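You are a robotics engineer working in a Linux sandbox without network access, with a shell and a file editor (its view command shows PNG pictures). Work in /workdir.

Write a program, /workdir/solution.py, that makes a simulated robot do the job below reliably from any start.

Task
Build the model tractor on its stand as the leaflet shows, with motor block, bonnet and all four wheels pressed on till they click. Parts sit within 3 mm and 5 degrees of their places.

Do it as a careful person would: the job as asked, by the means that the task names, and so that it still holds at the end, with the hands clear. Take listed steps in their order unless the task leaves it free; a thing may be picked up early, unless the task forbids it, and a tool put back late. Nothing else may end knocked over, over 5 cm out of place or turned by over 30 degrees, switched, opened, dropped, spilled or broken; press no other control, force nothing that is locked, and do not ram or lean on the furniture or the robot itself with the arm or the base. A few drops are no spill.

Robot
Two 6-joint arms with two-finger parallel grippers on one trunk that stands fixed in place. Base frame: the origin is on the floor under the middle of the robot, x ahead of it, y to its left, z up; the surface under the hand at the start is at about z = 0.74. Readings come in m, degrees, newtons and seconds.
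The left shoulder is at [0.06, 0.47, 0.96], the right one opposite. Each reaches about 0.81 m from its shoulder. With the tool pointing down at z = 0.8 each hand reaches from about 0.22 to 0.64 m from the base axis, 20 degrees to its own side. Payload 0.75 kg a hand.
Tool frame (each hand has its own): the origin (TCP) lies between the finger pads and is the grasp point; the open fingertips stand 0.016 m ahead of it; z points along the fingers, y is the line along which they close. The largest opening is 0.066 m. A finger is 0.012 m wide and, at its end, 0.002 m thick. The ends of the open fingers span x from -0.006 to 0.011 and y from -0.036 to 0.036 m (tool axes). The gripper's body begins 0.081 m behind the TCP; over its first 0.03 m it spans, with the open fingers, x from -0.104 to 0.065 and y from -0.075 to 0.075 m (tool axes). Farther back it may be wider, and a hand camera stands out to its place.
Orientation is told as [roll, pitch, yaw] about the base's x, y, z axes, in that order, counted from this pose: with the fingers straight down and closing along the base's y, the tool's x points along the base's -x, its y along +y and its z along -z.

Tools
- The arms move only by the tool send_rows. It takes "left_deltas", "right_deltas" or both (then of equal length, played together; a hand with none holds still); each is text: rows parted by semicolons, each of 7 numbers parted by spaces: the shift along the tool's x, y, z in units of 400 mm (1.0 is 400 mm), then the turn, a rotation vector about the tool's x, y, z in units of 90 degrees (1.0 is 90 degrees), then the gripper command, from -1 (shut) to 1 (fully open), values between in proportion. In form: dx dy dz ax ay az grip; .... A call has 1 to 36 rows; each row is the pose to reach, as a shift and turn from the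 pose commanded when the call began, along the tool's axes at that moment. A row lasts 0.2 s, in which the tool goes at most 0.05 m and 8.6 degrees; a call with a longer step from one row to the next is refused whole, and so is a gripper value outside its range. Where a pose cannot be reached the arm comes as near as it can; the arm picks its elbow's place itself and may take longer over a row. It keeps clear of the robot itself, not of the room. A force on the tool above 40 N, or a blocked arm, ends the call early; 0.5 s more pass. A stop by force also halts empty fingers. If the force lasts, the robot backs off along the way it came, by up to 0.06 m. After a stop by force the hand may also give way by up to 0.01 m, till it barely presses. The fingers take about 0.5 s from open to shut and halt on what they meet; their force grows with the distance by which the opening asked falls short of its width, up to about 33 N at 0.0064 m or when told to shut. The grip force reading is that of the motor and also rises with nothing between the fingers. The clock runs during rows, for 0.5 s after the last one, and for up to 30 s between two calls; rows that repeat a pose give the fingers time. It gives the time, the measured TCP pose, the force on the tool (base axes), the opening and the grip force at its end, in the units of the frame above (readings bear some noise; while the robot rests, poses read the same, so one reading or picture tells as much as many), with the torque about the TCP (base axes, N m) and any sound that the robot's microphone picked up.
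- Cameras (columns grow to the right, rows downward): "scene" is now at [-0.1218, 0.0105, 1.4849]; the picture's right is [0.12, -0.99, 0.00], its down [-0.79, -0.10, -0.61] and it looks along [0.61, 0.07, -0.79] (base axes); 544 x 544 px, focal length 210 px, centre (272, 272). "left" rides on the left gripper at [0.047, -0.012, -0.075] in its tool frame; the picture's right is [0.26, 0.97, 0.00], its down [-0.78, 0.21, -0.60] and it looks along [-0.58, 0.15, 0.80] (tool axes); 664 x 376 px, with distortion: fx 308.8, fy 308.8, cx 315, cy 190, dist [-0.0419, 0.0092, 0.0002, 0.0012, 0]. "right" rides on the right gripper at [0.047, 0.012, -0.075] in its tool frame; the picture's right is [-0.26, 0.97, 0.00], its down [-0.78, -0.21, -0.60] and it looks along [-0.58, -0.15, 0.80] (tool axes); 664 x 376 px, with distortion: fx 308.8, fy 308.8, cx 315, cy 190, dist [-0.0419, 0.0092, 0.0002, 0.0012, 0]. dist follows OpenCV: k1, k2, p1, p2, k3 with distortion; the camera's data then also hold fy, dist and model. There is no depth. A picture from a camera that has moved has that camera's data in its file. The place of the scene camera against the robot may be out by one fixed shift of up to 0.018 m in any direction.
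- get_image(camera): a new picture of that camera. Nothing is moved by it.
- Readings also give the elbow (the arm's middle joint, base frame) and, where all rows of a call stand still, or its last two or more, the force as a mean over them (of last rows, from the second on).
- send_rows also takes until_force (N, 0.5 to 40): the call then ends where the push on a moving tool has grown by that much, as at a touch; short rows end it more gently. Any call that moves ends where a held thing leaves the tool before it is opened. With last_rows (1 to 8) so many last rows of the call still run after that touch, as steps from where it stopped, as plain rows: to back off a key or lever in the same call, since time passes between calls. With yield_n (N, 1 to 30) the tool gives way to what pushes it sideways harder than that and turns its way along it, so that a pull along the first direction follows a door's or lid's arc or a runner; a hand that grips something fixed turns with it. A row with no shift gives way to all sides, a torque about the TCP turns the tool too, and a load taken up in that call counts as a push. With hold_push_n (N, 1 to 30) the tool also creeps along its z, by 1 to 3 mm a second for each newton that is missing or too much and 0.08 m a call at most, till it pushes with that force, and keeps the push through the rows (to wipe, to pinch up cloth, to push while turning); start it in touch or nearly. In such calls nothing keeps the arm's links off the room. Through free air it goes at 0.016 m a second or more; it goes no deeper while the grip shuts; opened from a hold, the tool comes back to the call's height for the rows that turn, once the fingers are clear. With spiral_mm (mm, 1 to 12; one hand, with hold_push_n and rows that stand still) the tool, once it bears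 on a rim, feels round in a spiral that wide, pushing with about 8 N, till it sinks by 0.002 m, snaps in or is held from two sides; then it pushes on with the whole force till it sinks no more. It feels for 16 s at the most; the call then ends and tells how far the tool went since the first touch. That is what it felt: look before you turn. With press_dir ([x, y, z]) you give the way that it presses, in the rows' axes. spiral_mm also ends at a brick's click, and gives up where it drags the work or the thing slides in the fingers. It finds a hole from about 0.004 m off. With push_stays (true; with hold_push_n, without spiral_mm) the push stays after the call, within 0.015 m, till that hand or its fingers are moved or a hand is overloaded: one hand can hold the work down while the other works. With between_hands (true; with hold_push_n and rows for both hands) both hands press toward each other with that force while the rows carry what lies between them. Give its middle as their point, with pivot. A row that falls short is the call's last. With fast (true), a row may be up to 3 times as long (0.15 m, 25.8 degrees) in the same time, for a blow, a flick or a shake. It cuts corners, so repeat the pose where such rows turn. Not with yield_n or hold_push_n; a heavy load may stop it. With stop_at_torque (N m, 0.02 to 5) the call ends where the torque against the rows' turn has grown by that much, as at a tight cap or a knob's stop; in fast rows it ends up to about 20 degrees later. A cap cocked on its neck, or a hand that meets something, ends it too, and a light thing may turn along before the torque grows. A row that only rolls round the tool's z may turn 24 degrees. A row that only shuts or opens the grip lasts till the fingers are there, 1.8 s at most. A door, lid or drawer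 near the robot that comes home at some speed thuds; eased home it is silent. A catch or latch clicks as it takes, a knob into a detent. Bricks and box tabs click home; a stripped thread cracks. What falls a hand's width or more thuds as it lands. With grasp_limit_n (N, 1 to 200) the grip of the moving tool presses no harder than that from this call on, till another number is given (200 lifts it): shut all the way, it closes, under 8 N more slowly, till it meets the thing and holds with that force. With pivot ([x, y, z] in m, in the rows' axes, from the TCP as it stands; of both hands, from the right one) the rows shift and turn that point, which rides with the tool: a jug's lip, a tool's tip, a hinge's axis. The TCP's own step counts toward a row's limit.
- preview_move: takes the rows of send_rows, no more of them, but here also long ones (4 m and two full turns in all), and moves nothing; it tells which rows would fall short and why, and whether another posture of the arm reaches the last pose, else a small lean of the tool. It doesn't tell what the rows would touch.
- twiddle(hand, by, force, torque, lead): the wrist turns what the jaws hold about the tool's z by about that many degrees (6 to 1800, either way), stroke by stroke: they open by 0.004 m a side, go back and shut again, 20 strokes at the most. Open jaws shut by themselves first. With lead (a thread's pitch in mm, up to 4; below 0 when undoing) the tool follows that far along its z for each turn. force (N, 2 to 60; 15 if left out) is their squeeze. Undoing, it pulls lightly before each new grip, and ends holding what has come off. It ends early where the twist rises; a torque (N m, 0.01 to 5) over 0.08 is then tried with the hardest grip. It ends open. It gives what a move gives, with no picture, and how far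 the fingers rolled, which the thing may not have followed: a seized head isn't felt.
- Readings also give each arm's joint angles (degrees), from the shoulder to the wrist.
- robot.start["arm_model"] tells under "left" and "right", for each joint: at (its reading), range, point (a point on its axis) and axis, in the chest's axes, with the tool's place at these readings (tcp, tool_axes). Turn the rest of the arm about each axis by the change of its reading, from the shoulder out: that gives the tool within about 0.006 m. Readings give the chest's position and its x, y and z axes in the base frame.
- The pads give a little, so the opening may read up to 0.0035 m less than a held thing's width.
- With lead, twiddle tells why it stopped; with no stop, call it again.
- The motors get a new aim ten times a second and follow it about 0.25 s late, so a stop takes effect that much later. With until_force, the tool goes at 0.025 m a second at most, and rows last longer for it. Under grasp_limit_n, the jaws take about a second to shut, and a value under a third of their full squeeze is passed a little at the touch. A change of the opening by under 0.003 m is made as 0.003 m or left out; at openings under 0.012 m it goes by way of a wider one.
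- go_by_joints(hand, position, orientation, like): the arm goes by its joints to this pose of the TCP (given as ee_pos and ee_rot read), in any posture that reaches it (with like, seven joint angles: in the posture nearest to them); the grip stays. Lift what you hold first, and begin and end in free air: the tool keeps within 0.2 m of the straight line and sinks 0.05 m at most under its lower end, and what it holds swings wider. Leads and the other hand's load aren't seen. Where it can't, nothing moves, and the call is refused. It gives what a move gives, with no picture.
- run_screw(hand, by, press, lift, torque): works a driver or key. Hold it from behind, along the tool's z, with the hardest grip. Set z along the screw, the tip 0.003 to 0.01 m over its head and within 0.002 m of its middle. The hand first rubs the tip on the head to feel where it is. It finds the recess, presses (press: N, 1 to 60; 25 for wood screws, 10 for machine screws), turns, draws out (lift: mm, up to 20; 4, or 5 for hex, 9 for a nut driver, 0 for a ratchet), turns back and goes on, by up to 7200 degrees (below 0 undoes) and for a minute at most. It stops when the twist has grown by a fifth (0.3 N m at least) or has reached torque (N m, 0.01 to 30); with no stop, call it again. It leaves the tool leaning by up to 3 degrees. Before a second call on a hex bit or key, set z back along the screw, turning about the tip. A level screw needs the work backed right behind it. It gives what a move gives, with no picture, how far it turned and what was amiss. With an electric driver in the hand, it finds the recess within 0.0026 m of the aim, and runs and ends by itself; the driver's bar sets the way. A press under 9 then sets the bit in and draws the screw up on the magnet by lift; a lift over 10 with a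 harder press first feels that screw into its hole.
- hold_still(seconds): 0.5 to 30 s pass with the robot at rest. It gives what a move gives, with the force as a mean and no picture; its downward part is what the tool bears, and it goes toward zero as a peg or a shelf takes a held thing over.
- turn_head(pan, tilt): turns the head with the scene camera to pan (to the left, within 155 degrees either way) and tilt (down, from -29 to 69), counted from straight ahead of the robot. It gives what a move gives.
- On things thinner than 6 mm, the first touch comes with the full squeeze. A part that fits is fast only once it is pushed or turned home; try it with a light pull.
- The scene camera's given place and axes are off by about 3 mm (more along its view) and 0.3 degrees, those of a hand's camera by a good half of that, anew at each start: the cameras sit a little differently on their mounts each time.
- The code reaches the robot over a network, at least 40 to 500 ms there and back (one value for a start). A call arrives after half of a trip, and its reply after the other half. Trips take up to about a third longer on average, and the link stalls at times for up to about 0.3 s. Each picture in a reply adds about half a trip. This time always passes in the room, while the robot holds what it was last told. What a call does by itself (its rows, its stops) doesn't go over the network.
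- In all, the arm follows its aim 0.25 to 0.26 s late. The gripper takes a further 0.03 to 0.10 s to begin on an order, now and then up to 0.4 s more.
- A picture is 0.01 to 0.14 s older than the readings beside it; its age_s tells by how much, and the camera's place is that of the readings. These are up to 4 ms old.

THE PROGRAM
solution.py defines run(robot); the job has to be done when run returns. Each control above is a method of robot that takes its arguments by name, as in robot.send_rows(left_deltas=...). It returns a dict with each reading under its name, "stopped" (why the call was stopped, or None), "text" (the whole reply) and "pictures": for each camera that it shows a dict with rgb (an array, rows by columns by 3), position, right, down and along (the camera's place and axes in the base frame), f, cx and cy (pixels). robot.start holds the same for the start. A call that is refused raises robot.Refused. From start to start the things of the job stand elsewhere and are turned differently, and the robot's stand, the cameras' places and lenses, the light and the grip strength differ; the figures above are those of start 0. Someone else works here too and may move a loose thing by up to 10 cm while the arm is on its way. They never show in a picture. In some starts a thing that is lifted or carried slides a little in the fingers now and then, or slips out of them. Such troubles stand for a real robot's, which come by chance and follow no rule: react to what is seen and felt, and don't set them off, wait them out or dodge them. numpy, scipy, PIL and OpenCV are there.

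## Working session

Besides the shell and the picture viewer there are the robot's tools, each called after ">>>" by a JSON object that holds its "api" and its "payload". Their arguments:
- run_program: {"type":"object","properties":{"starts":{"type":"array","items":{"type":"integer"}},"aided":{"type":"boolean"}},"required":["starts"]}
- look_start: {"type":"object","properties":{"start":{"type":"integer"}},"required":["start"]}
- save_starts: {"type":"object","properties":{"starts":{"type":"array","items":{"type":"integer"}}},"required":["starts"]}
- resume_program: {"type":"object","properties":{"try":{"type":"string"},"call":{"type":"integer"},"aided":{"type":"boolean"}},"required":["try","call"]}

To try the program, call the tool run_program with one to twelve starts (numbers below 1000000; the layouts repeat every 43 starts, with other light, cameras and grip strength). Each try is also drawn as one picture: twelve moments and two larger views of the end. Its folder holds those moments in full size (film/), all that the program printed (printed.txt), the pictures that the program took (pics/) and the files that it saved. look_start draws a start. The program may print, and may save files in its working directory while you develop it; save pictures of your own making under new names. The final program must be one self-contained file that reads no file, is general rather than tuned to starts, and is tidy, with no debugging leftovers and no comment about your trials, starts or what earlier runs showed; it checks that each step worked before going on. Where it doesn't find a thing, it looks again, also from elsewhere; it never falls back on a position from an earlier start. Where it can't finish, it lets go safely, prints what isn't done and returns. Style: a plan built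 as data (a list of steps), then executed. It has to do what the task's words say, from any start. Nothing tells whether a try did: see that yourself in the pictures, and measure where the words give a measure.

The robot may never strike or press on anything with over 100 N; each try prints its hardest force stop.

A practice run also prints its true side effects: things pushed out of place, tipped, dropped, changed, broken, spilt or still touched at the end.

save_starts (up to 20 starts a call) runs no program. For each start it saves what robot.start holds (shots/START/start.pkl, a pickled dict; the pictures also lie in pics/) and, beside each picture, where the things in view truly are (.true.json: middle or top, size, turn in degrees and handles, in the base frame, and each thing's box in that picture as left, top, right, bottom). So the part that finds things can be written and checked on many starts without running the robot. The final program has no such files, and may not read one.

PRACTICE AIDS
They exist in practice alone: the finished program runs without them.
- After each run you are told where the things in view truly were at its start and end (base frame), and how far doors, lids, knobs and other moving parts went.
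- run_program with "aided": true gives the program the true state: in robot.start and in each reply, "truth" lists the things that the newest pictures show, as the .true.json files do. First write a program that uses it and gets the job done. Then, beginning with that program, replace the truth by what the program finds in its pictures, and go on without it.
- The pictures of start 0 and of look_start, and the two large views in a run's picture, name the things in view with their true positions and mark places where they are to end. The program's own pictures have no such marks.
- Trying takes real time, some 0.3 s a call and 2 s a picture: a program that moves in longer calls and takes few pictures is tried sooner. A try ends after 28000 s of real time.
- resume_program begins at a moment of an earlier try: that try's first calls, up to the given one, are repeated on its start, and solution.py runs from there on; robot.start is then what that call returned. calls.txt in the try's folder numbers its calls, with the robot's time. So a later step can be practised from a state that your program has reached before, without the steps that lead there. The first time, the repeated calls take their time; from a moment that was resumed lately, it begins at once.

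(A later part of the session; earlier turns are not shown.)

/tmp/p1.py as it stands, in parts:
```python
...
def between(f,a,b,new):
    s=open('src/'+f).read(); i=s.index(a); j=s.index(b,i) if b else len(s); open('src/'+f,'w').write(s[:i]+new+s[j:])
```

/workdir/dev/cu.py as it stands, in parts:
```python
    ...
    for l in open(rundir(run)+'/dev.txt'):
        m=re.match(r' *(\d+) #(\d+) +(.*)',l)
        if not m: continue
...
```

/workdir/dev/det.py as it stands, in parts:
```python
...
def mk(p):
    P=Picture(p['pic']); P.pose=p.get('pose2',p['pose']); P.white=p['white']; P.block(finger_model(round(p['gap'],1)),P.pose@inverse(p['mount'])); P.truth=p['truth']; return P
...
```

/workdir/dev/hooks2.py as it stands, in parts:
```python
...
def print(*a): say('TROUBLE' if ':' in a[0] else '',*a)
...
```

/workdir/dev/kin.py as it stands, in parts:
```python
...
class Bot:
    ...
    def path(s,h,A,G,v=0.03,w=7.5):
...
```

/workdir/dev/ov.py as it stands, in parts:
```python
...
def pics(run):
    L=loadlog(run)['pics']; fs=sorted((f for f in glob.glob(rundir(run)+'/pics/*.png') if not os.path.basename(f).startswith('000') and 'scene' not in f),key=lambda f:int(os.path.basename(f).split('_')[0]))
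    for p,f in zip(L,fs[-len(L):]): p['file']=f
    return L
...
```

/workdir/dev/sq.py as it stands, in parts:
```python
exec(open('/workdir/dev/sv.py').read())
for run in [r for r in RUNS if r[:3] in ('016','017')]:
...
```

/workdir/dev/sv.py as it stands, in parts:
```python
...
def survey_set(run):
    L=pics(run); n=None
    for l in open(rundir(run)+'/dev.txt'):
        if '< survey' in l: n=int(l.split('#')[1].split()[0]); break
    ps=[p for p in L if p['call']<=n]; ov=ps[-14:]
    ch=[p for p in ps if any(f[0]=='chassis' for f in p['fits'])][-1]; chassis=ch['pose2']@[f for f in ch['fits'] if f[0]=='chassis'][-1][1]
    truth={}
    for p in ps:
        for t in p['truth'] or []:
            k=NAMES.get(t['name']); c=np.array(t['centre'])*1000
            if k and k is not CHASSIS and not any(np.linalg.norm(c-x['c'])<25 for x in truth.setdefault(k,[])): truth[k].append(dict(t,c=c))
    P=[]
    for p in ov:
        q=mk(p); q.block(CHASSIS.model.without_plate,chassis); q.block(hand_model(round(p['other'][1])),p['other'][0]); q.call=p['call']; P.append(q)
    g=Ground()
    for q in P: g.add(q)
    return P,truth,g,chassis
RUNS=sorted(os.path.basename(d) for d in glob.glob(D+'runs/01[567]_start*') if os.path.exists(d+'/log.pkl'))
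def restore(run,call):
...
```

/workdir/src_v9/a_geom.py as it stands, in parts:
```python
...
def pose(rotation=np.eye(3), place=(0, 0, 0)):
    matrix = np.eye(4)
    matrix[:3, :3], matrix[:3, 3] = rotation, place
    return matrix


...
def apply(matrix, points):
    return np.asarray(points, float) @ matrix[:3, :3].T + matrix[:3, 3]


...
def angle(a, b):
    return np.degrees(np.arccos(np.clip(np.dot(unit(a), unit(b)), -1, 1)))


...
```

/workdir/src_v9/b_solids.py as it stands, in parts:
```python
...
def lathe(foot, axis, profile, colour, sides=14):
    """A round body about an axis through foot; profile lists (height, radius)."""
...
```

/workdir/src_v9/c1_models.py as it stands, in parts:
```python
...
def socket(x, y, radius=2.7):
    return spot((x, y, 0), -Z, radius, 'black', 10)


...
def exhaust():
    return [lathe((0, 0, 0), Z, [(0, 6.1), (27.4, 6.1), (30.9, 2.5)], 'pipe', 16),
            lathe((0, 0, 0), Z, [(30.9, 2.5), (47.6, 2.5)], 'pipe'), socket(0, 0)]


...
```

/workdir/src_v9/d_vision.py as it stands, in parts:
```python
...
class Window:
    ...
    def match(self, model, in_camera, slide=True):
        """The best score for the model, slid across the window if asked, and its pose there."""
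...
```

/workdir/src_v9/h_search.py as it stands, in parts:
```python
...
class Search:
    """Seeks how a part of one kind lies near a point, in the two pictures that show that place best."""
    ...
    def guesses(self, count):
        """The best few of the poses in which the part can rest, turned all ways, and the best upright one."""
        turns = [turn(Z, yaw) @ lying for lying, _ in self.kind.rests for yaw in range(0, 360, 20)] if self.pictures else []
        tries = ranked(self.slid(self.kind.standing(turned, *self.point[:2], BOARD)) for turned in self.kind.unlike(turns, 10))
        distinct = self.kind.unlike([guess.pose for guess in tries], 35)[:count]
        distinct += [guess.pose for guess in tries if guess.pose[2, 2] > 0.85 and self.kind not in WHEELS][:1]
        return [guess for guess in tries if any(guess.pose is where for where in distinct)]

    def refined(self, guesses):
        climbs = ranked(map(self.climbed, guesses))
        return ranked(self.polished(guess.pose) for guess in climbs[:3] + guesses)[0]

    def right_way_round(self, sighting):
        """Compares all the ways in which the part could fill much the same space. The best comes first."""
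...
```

```bash
cd /workdir; export OMP_NUM_THREADS=1 OPENBLAS_NUM_THREADS=1; cat > dev/ex.py <<'E'
# exhaust inspections (true and false) with the present model
exec(open('/workdir/dev/sv.py').read())
KN=ARGS[0] if ARGS else 'exhaust'; kind=KINDS[KN]
def cases():
    for d in sorted(glob.glob(D+'runs/01[5679]_start*')+glob.glob(D+'runs/02*_start*')):
        run=os.path.basename(d)
        if not os.path.exists(d+'/log.pkl'): continue
        L=None; first=None; seen=[]
        for l in open(d+'/dev.txt'):
            m=re.match(r' *(\d+) #(\d+) +(.*)',l)
            if not m: continue
            n,t=int(m.group(2)),m.group(3)
            if t.startswith('ways'): first=n
            m=re.match(r'< inspect (\w+) '+KN+r'@\[(.*?)\].*TRUE\[(.*?)\] tilt(\d+)',t)
            if m and first and n-first<8:
                at=np.array(m.group(2).split(),float); off=np.array(m.group(3).split(),float)
                if any(np.linalg.norm(at-s)<12 for s in seen) and np.linalg.norm(off)>20: continue
                seen.append(at); L=L or pics(run)
                yield run,first,[p for p in L if p['call']<=first][-2:],at,off,int(m.group(4))
T,F=[],[]
for i,(run,call,ps,at,off,tilt) in enumerate(cases()):
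    if len(ARGS)>1 and i%2!=int(ARGS[1]): continue
    s=Search([mk(p) for p in ps],kind,at)
    if len(s.pictures)<2: continue
    ways=s.right_way_round(s.refined(s.guesses(5))); w=ways[0]; true=np.linalg.norm(off)<20
    err=at+off-apply(w.pose,kind.model.middle)
    print('T' if true else 'F',run[2:].replace('_start','/'),call,'%.0f/%.2f=%.0f'%(w.score,w.support,w.clarity),*(['second %.2f'%(ways[1].score/w.score if len(ways)>1 else 0),err.round(),'tilt %.0f/%d'%(angle(w.pose[:3,2],Z),tilt)] if true else []))
E
(python3 dev/ex.py exhaust 0 > /tmp/a0 & python3 dev/ex.py exhaust 1 > /tmp/a1; wait); cat /tmp/a0 /tmp/a1 | sort > /tmp/old.txt
cat > /tmp/e.py <<'E'
exec(open('/tmp/p1.py').read())
between('c1_models.py',"def exhaust():","lathe((0, 0, 0), Z, [(30.9, 2.5), (47.6, 2.5)], 'pipe'), socket(0, 0)]","@@")
E
cat /tmp/p1.py; grep ^T /tmp/old.txt; grep ^F /tmp/old.txt | awk '{print $4}' | sort -t= -k2 -n -r | tr '\n' ' '
```

```text
import re
def sub(f,a,b,n=1):
    s=open('src/'+f).read(); assert s.count(a)>=1,(f,a); assert n!=1 or s.count(a)==1,(f,a,s.count(a)); open('src/'+f,'w').write(s.replace(a,b))
def between(f,a,b,new):
    s=open('src/'+f).read(); i=s.index(a); j=s.index(b,i) if b else len(s); open('src/'+f,'w').write(s[:i]+new+s[j:])
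T 6/19 316 1424/0.58=823 second 0.09 [-4. -3. -1.] tilt 1/0
T 6/5 369 1064/0.48=510 second 0.30 [-4. -3. -1.] tilt 1/0
T 7/54 942 1373/0.58=790 second 0.15 [-2.  1. -1.] tilt 1/0
T 7/56 818 1166/0.48=560 second 0.23 [-0.  3. -1.] tilt 1/0
T 7/58 1093 1419/0.57=803 second 0.21 [-4.  4. -1.] tilt 1/0
T 7/61 743 1061/0.47=501 second 0.24 [ 2.  4. -1.] tilt 1/0
T 7/61 829 1004/0.44=440 second 0.19 [ 1.  3. -0.] tilt 1/0
T 7/67 733 1005/0.43=428 second 0.20 [-4.  0. -1.] tilt 0/0
T 7/73 963 1542/0.59=914 second 0.10 [-1. -2. -0.] tilt 0/0
T 9/100 937 1003/0.43=431 second 0.18 [ 5.  3. -2.] tilt 1/0
T 9/112 779 1182/0.54=633 second 0.14 [2. 0. 1.] tilt 1/0
T 9/119 757 1356/0.57=777 second 0.10 [-1.  6. -0.] tilt 1/0
T 9/121 751 1142/0.48=554 second 0.15 [-0.  2. -2.] tilt 1/0
T 9/123 790 1440/0.55=795 second 0.24 [ 1.  2. -1.] tilt 1/0
T 9/94 1071 877/0.29=253 second 0.33 [-2.  4.  3.] tilt 85/90
T 9/94 787 1005/0.42=420 second 0.19 [ 4.  3. -1.] tilt 90/90
T 9/94 843 549/0.30=162 second 0.62 [-0.  6.  3.] tilt 83/90
T 9/94 951 574/0.30=175 second 0.59 [-2.  5.  3.] tilt 85/90
1089/0.33=363 900/0.32=285 985/0.28=281 683/0.33=227 648/0.34=222 817/0.25=207 648/0.30=196 738/0.26=189 887/0.21=188 707/0.27=188 520/0.34=179 690/0.24=164 546/0.27=146 788/0.18=143 570/0.24=139 661/0.20=132 590/0.22=132 518/0.25=132 518/0.25=129 567/0.21=121 489/0.25=120 517/0.23=118 452/0.22=101 496/0.20=99 439/0.21=90 419/0.21=88 374/0.23=88 462/0.18=84 483/0.16=78 433/0.16=69 387/0.17=67 326/0.19=61 313/0.20=61 299/0.19=58 405/0.14=56 257/0.19=50 145/0.34=50 319/0.15=49 369/0.12=46 256/0.17=43 223/0.19=42 154/0.28=42 204/0.17=35 6/0.09=1 
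```

```bash
cd /workdir; export OMP_NUM_THREADS=1 OPENBLAS_NUM_THREADS=1; cat > /tmp/e.py <<'E'
exec(open('/tmp/p1.py').read())
between('c1_models.py',"def exhaust():","\n\n\n",'''def exhaust():
    bands = [lathe((0, 0, z), Z, [(-0.45, 6.25), (0.45, 6.25)], 'black', 16) for z in (8.0, 23.5)]
    return [lathe((0, 0, 0), Z, [(0, 5.0), (5.0, 6.0), (27.4, 6.0), (30.9, 2.5)], 'pipe', 16),
            lathe((0, 0, 0), Z, [(30.9, 2.5), (47.6, 2.5)], 'pipe'), socket(0, 0), *bands]''')
E
python3 /tmp/e.py; tail -30 src/c1_models.py | head -14; (python3 dev/ex.py exhaust 0 > /tmp/a0 & python3 dev/ex.py exhaust 1 > /tmp/a1; wait); cat /tmp/a0 /tmp/a1 | sort > /tmp/new.txt;  grep ^T /tmp/new.txt; grep ^F /tmp/new.txt | awk '{print $4}' | sort -t= -k2 -n -r | head -12| tr '\n' ' '
```

```text
def steering_wheel():
    rim = [(14.7 * np.cos(t), 14.7 * np.sin(t), 15.4) for t in np.linspace(0, 2 * np.pi, 19)]
    return [lathe((0, 0, 0), Z, [(0, 4.9), (11.7, 4.9)], 'black', 16), *tube(rim, 1.5, 'black')]


def air_cleaner():
    return [lathe((0, 0, 0), Z, [(0, 5.8), (15.2, 5.8)], 'red', 18), socket(0, 0),
            lathe((0, 0, 0), Z, [(15.1, 7.9), (20.4, 7.9), (21.4, 5.5), (22.0, 2)], 'red', 18)]


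def exhaust():
    bands = [lathe((0, 0, z), Z, [(-0.45, 6.25), (0.45, 6.25)], 'black', 16) for z in (8.0, 23.5)]
    return [lathe((0, 0, 0), Z, [(0, 5.0), (5.0, 6.0), (27.4, 6.0), (30.9, 2.5)], 'pipe', 16),
T 6/19 316 1330/0.52=690 second 0.13 [-4. -3. -1.] tilt 1/0
T 6/5 369 1033/0.44=456 second 0.21 [-4. -3. -1.] tilt 1/0
T 7/54 942 1301/0.50=649 second 0.19 [-2.  1. -1.] tilt 1/0
T 7/56 818 992/0.40=392 second 0.27 [-0.  3. -1.] tilt 0/0
T 7/58 1093 1277/0.50=638 second 0.28 [-3.  4. -1.] tilt 0/0
T 7/61 743 925/0.38=350 second 0.28 [ 2.  4. -0.] tilt 0/0
T 7/61 829 912/0.35=322 second 0.29 [ 1.  3. -0.] tilt 0/0
T 7/67 733 874/0.34=295 second 0.27 [-4.  0. -1.] tilt 1/0
T 7/73 963 1420/0.53=751 second 0.18 [-1. -2.  0.] tilt 0/0
T 9/100 937 905/0.36=328 second 0.17 [ 5.  3. -2.] tilt 1/0
T 9/112 779 1066/0.47=503 second 0.24 [3. 0. 1.] tilt 1/0
T 9/119 757 1251/0.50=623 second 0.23 [-1.  5. -0.] tilt 0/0
T 9/121 751 982/0.38=375 second 0.30 [-0.  2. -1.] tilt 1/0
T 9/123 790 1307/0.49=646 second 0.28 [ 1.  2. -1.] tilt 1/0
T 9/94 1071 687/0.18=126 second 0.85 [-60.   4. -24.] tilt 30/90
T 9/94 787 974/0.38=369 second 0.18 [ 4.  3. -1.] tilt 90/90
T 9/94 843 627/0.26=165 second 0.36 [-2.  6.  3.] tilt 85/90
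T 9/94 951 988/0.41=401 second 0.20 [ 3.  3. -1.] tilt 91/90
895/0.30=271 831/0.32=265 656/0.27=180 697/0.24=169 768/0.21=159 646/0.24=153 571/0.26=150 759/0.18=139 442/0.26=116 528/0.21=109 453/0.24=109 421/0.25=107 
```

```bash
cd /workdir && ls && wc -l src/*.py && ls runs | tail -15 && cat /tmp/p1.py | head -30
```

```text
dev
pics
runs
shots
solution.py
src
src_v1
src_v2
src_v3
src_v4
src_v5
src_v6
src_v7
src_v8
src_v9
start0
v
   112 src/a_geom.py
   169 src/b_solids.py
    26 src/c0_colours.py
   151 src/c1_models.py
   266 src/d_vision.py
   380 src/e_arms.py
   197 src/f_kit.py
    81 src/g_space.py
   218 src/h_search.py
   149 src/h_ways.py
   321 src/i_skills.py
   157 src/j_handle.py
   484 src/k_build.py
    51 src/l_plan.py
  2762 total
017_start73
017_start82
018_start58
019_start100
019_start106
019_start108
019_start112
019_start119
019_start121
019_start123
019_start86
019_start91
019_start93
019_start94
019_start98
import re
def sub(f,a,b,n=1):
    s=open('src/'+f).read(); assert s.count(a)>=1,(f,a); assert n!=1 or s.count(a)==1,(f,a,s.count(a)); open('src/'+f,'w').write(s.replace(a,b))
def between(f,a,b,new):
    s=open('src/'+f).read(); i=s.index(a); j=s.index(b,i) if b else len(s); open('src/'+f,'w').write(s[:i]+new+s[j:])
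```

```bash
cd /workdir && cat src/a_geom.py src/c0_colours.py src/c1_models.py
```

```text
"""Builds the model tractor on its stand. Lengths are in mm, poses are 4 x 4 matrices."""
import copy
import itertools
from contextlib import contextmanager, nullcontext, suppress
from dataclasses import dataclass, replace
from functools import cached_property, lru_cache

import cv2
import numpy as np
from scipy.sparse import csr_matrix
from scipy.sparse.csgraph import dijkstra
from scipy.spatial import ConvexHull
from scipy.spatial.transform import Rotation

# ---------------------------------------------------------------- geometry

X, Y, Z = np.eye(3)


def pose(rotation=np.eye(3), place=(0, 0, 0)):
    matrix = np.eye(4)
    matrix[:3, :3], matrix[:3, 3] = rotation, place
    return matrix


def shift(x=0.0, y=0.0, z=0.0):
    return pose(place=(x, y, z))


def exp_rot(vector):
    return cv2.Rodrigues(np.asarray(vector, float))[0]


def log_rot(rotation):
    return Rotation.from_matrix(rotation[:3, :3]).as_rotvec()


def turn(axis, degrees):
    return pose(exp_rot(np.asarray(axis, float) * np.radians(degrees)))


def inverse(matrix):
    return pose(matrix[:3, :3].T, -matrix[:3, :3].T @ matrix[:3, 3])


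def apply(matrix, points):
    return np.asarray(points, float) @ matrix[:3, :3].T + matrix[:3, 3]


def unit(vectors):
    return vectors / np.maximum(np.linalg.norm(vectors, axis=-1, keepdims=True), 1e-9)


def twist(vector):
    """The pose for a shift and a rotation vector, given as six numbers."""
    return pose(exp_rot(vector[3:6]), vector[:3])


def untwist(matrix):
    return np.r_[matrix[:3, 3], log_rot(matrix)]


def apart(a, b):
    """Distance and angle in degrees between two poses."""
    step = untwist(inverse(a) @ b)
    return np.linalg.norm(step[:3]), np.degrees(np.linalg.norm(step[3:]))


def squared_up(axes, place):
    u, _, v = np.linalg.svd(np.array(axes, float).T)
    return pose(u @ v, place)


def swing(a, b):
    """The shortest turn that takes direction a to direction b."""
    axis = np.cross(a, b)
    if np.linalg.norm(axis) < 1e-9:
        axis = np.cross(a, X if abs(a[0]) < 0.9 else Y) * 1e-6
    return pose(exp_rot(unit(axis) * np.arctan2(np.linalg.norm(np.cross(a, b)), np.dot(a, b))))


def angle(a, b):
    return np.degrees(np.arccos(np.clip(np.dot(unit(a), unit(b)), -1, 1)))


def heading(matrix):
    return np.degrees(np.arctan2(matrix[1, 0], matrix[0, 0]))


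def wrap(degrees):
    return (degrees + 180) % 360 - 180


def adjoint(matrix):
    """Carries a twist from the axes of a pose into the axes in which that pose is given."""
    rotation = matrix[:3, :3]
    return np.block([[rotation, np.cross(matrix[:3, 3], rotation.T).T], [np.zeros((3, 3)), rotation]])


def spread(mm, degrees):
    """The covariance of a twist; each of the two may be one number or three."""
    return np.diag(np.r_[np.broadcast_to(mm, 3), np.radians(np.broadcast_to(degrees, 3))] ** 2)


def moved(matrix, step):
    return shift(*step) @ matrix


def circle(radius, count, laps=1):
    """Points round the z axis."""
    phases = np.arange(count) * 2 * np.pi * laps / count
    return np.c_[np.cos(phases), np.sin(phases), np.zeros(count)] * np.reshape(radius, (-1, 1))
# ---------------------------------------------------------------- what the things look like

# Log brightness, log red over green and log green over blue against the table's white: mean and spread of each.
COLOURS = {
    'blue': (-0.75, 0.45, -0.09, 0.06, -0.26, 0.07),
    'frame': (-0.75, 0.50, 0.00, 0.035, -0.05, 0.045),
    'black': (-1.40, 0.45, 0.07, 0.07, 0.05, 0.10),
    'steel': (-0.60, 0.55, 0.02, 0.11, 0.05, 0.10),
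    'teal': (-0.80, 0.45, -0.70, 0.30, -0.02, 0.06),
    'grey': (-0.52, 0.35, 0.035, 0.045, 0.01, 0.07),
    'cream': (-0.30, 0.45, 0.085, 0.055, 0.20, 0.10),
    'yellow': (-0.60, 0.45, 0.29, 0.10, 0.90, 0.25),
    'brown': (-1.08, 0.40, 0.44, 0.11, 0.22, 0.11),
    'red': (-0.85, 0.40, 0.75, 0.16, 0.45, 0.18),
    'copper': (-1.05, 0.35, 0.40, 0.14, 0.28, 0.16),
    'orange': (-0.55, 0.35, 0.30, 0.18, 0.38, 0.22),
    'bars': (-1.00, 0.50, 0.11, 0.08, 0.20, 0.15),
    'pipe': (-0.70, 0.35, 0.06, 0.07, 0.07, 0.11),
    'table': (-0.05, 0.35, 0.00, 0.025, 0.00, 0.035),
    'wood': (-0.18, 0.35, 0.15, 0.035, 0.24, 0.055),
}
COLOUR_NAMES = list(COLOURS)
COLOUR_MEANS = np.array(list(COLOURS.values()), np.float32)[:, 0::2]
COLOUR_SPREADS = np.array(list(COLOURS.values()), np.float32)[:, 1::2]
COLOUR_PEAKS = (COLOUR_SPREADS[-1].prod() / COLOUR_SPREADS.prod(1)) ** 0.25
CREAM = COLOUR_NAMES.index('cream')


# ---------------------------------------------------------------- the kit
# The tractor's axes: x to its front, y to its left, z up from the table under the middle of the stand.
# Each part has its origin on its socket face and goes on along its own -z.

SIDES = (1, -1)


def slab(x0, x1, half_width, z0, z1, colour, radius=0.0):
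    return box(x0, x1, -half_width, half_width, z0, z1, colour, radius)


def socket(x, y, radius=2.7):
    return spot((x, y, 0), -Z, radius, 'black', 10)


def tube(points, radius, colour):
    return [rod(a, b, radius, colour) for a, b in zip(points, points[1:])]


def chassis():
    solids = [slab(-105.0, 105.0, 62.0, 0, 8.0, 'blue', 0.4), slab(-9, 75.9, 12.9, 52.8, 66.0, 'frame', 1),
              slab(73, 96.5, 12.0, 48.6, 56.0, 'frame', 0.8), slab(-93.3, -8.7, 15.2, 52.1, 80.2, 'frame', 2.8),
              slab(-105.4, -93, 4.8, 56.0, 59.0, 'black', 0.5), slab(54.3, 62.3, 33.0, 44.0, 52.0, 'frame', 0.8),
              peg(5.0, 0, 66), peg(41.0, 0, 66, 4.0), peg(-54.6, 0, 80), peg(-66.6, 0, 80)]
    for x in (-61.0, 26.0):
        solids += [lathe((x, 0, 8), Z, [(0, 11.3), (4.8, 6.0)], 'steel', 20), rod((x, 0, 12), (x, 0, 53), 5.8, 'steel')]
    for side in SIDES:
        out = side * Y
        solids += [box(-75.0, -47.0, side * 13, side * 34.7, 74.3, 80.2, 'frame', 0.8),
                   box(-32.8, -8.4, side * 15, side * 32.5, 57.5, 59.9, 'black', 0.4),
                   lathe((-61, 0, 66), out, [(15, 10.7), (35.0, 8.0)], 'frame', 18),
                   lathe((-61, 0, 66), out, [(35, 6.0), (37.6, 6.0)], 'steel', 18),
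                   lathe((58.3, 0, 48), out, [(32, 5.9), (35.0, 5.9)], 'steel', 18),
                   peg(-61, side * 38.0, 66, 3, 16.5, out), peg(58.3, side * 36.0, 48, 3, 9.6, out)]
        solids += [peg(x, side * y, z) for x, y, z in ((64.3, 7.1, 66), (87.7, 6.6, 56), (-20.0, 6.8, 80),
                                                       (-86.3, 9.1, 80), (-69.1, 27.3, 80), (-53.0, 27.3, 80))]
    return solids


def motor():
    solids = [slab(-28.8, 28.8, 11.9, 0, 22.0, 'grey', 1.2), slab(-26.6, 26.6, 9.7, 20, 30.0, 'grey', 1.2),
              peg(15.0, 0, 30, 3.0), peg(-15.0, 0, 30, 2.0), socket(18, 0, 4.1), socket(-18, 0),
              rod((-20.8, 11.8, 19.1), (20.8, 11.8, 19.1), 2.1, 'copper'),
              rod((-23.7, 11.2, 7.0), (-8.0, 11.2, 7.0), 3.0, 'black'), rod((15.9, 11.3, 3.1), (15.9, 11.3, 12.4), 2.7, 'cream')]
    return solids + [rod((x, 11.8, 19), (x, 11.8, 25.2), 1.5, 'copper') for x in np.linspace(-19.3, 19.3, 4)]


def grille():
    solids = [slab(-7.7, 7.7, 15.0, 0, 30.0, 'cream', 1.2), slab(7.5, 8.6, 11.8, 3.2, 27.2, 'bars')]
    for side in SIDES:
        solids += [lathe((0, side * 18.2, 21.0), X, [(2.2, 0.7), (5.4, 3.3), (8.1, 3.6)], 'black'),
                   spot((8.1, side * 18.2, 21.0), X, 3.0, 'cream'), socket(0, side * 7.1)]
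    return solids


COLUMN = shift(-4.9, 0, 30) @ turn(Y, -24.2) @ shift(z=6.1)


def dash():
    column = [lathe((0, 0, 0), Z, [(-8, 4.1), (0, 4.1)], 'black'), peg(0, 0, 0)]
    return [slab(-9.9, 9.9, 14.9, 0, 30.0, 'teal', 1.8), slab(-10.3, -9.9, 11.9, 17.2, 26.8, 'bars'),
            lathe((4.6, -8.7, 30), Z, [(0, 2.0), (1.6, 2.0)], 'steel'), socket(0, 6.8), socket(0, -6.8),
            *(solid.at(COLUMN) for solid in column)]


def bonnet():
    def section(x, half_width, height, radius):
        shoulder = [(x, half_width - radius + radius * np.cos(t), height - radius + radius * np.sin(t))
                    for t in np.radians([0, 30, 60, 90])]
        half = [(x, half_width, 0)] + shoulder
        return half + [(x, -y, z) for x, y, z in half[::-1]]

    sections = [section(-40.5, 16.0, 14.0, 5.6), section(34.0, 16.0, 14.0, 5.6), section(37.3, 15.5, 13.2, 5.6),
                section(39.7, 14.2, 11.0, 4.5), section(40.5, 12.4, 8.0, 2.8)]
    stripes = [box(-36.0, 32.0, side * 15.9, side * 16.4, 3.0, 5.5, 'cream') for side in SIDES]
    return [Solid(np.array(sections, float), 'teal'), peg(-15.8, -4.8, 14), peg(18.7, 4.8, 14),
            socket(5.6, 0, 3.2), socket(-24.4, 0, 2.2), *stripes]


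def wheel(radius, width, rim, bevel):
    tread = [(0, radius - bevel), (bevel, radius), (width - bevel, radius), (width, radius - bevel)]
    return [lathe((0, 0, 0), Z, tread, 'black', 36), spot((0, 0, 0), -Z, rim, 'cream', 28),
            spot((0, 0, width), Z, rim, 'cream', 28), spot((0, 0, -0.2), -Z, 3.1, 'black')]


def rear_wheel():
    return wheel(41.8, 21.0, 27.0, 4.0)


def front_wheel():
    return wheel(23.9, 13.0, 15.5, 2.6)


BALLAST_PITCH = 5.88


def ballast():
    plates = [box(-8.9, 8.9, y - 2.3, y + 2.3, 1.2, 17.8, 'yellow', 0.6) for y in np.arange(-2.5, 3) * BALLAST_PITCH]
    return plates + [slab(-8.2, 8.2, 16, 0, 16.2, 'yellow'), slab(-8.9, 8.9, 17, 0, 1.6, 'yellow', 0.4), socket(0, 6.6), socket(0, -6.6)]


def seat():
    back = slab(-2.5, 2.5, 13.8, 0, 17.0, 'brown', 1.9).at(shift(-12.3, 0, 18.0) @ turn(Y, -2.6))
    return [slab(-11.4, 11.4, 7.9, 0, 12.5, 'black', 0.8), slab(-13.1, 13.2, 15.0, 12.5, 18.6, 'brown', 2.5), back]


def mudguard():
    outer, inner = ([(r * np.sin(t), r * np.cos(t) - 13.8) for t in np.radians(np.linspace(-35.5, 35.5, 9))]
                    for r in (48.2, 46.6))
    roof = [prism([inner[i], outer[i], outer[i + 1], inner[i + 1]], 7.1, 24.6, 'teal') for i in range(8)]
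    return [box(-13.9, 13.9, -7.1, 7.1, 0, 14.6, 'teal', 1), prism(inner + [(12.5, 0), (-12.5, 0)], 7.1, 8.9, 'teal'),
            lathe((0, 15.7, 34.4), Z, [(0, 1.9), (1.6, 1.9)], 'orange'), socket(8, 2.8), socket(-8, 2.8), *roof]


def roll_bar():
    half = [(16.1, 10), (16.1, 34.0), (21.6, 46.5), (21.6, 70.8), (19.8, 75.2), (15.4, 77.0)]
    points = [(0, y, z) for y, z in half] + [(0, -y, z) for y, z in half[::-1]]
    return [slab(-5.0, 5.0, 19.1, 0, 10.8, 'black', 0.6), *tube(points, 2.8, 'black')]


def steering_wheel():
    rim = [(14.7 * np.cos(t), 14.7 * np.sin(t), 15.4) for t in np.linspace(0, 2 * np.pi, 19)]
    return [lathe((0, 0, 0), Z, [(0, 4.9), (11.7, 4.9)], 'black', 16), *tube(rim, 1.5, 'black')]


def air_cleaner():
    return [lathe((0, 0, 0), Z, [(0, 5.8), (15.2, 5.8)], 'red', 18), socket(0, 0),
            lathe((0, 0, 0), Z, [(15.1, 7.9), (20.4, 7.9), (21.4, 5.5), (22.0, 2)], 'red', 18)]


def exhaust():
    bands = [lathe((0, 0, z), Z, [(-0.45, 6.25), (0.45, 6.25)], 'black', 16) for z in (8.0, 23.5)]
    return [lathe((0, 0, 0), Z, [(0, 5.0), (5.0, 6.0), (27.4, 6.0), (30.9, 2.5)], 'pipe', 16),
            lathe((0, 0, 0), Z, [(30.9, 2.5), (47.6, 2.5)], 'pipe'), socket(0, 0), *bands]


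def fingers(gap):
    """Both fingers in the tool's axes."""
    tip, middle, root = ([(x0, inner, z), (x1, inner, z), (x1, outer, z), (x0, outer, z)] for z, x0, x1, inner, outer in
                         ((16.4, -2.0, 8.0, 0, 1.7), (-30, -18.5, 17.6, 4.5, 21.3), (-70, -33.0, 26.1, 8.3, 34.5)))
    finger = [Solid(np.array([tip, middle]), 'black'), Solid(np.array([middle, root]), 'black'),
              lathe((15.2, 6, -53.2), Y, [(0, 13.3), (18.9, 13.3)], 'black', 16)]
    return [solid.at(np.diag([1, side, 1, 1]) @ shift(y=gap / 2)) for side in SIDES for solid in finger]


def hand(gap):
    """Fingers, rail, camera, motor housing and wrist."""
    return fingers(gap) + [slab(-36, 36, 78, -135, -70, 'black'), slab(25, 68, 28, -92, -60, 'black'),
                           slab(-108, -30, 35, -160, -81, 'black'), slab(-38, 38, 38, -240, -130, 'black')]
```

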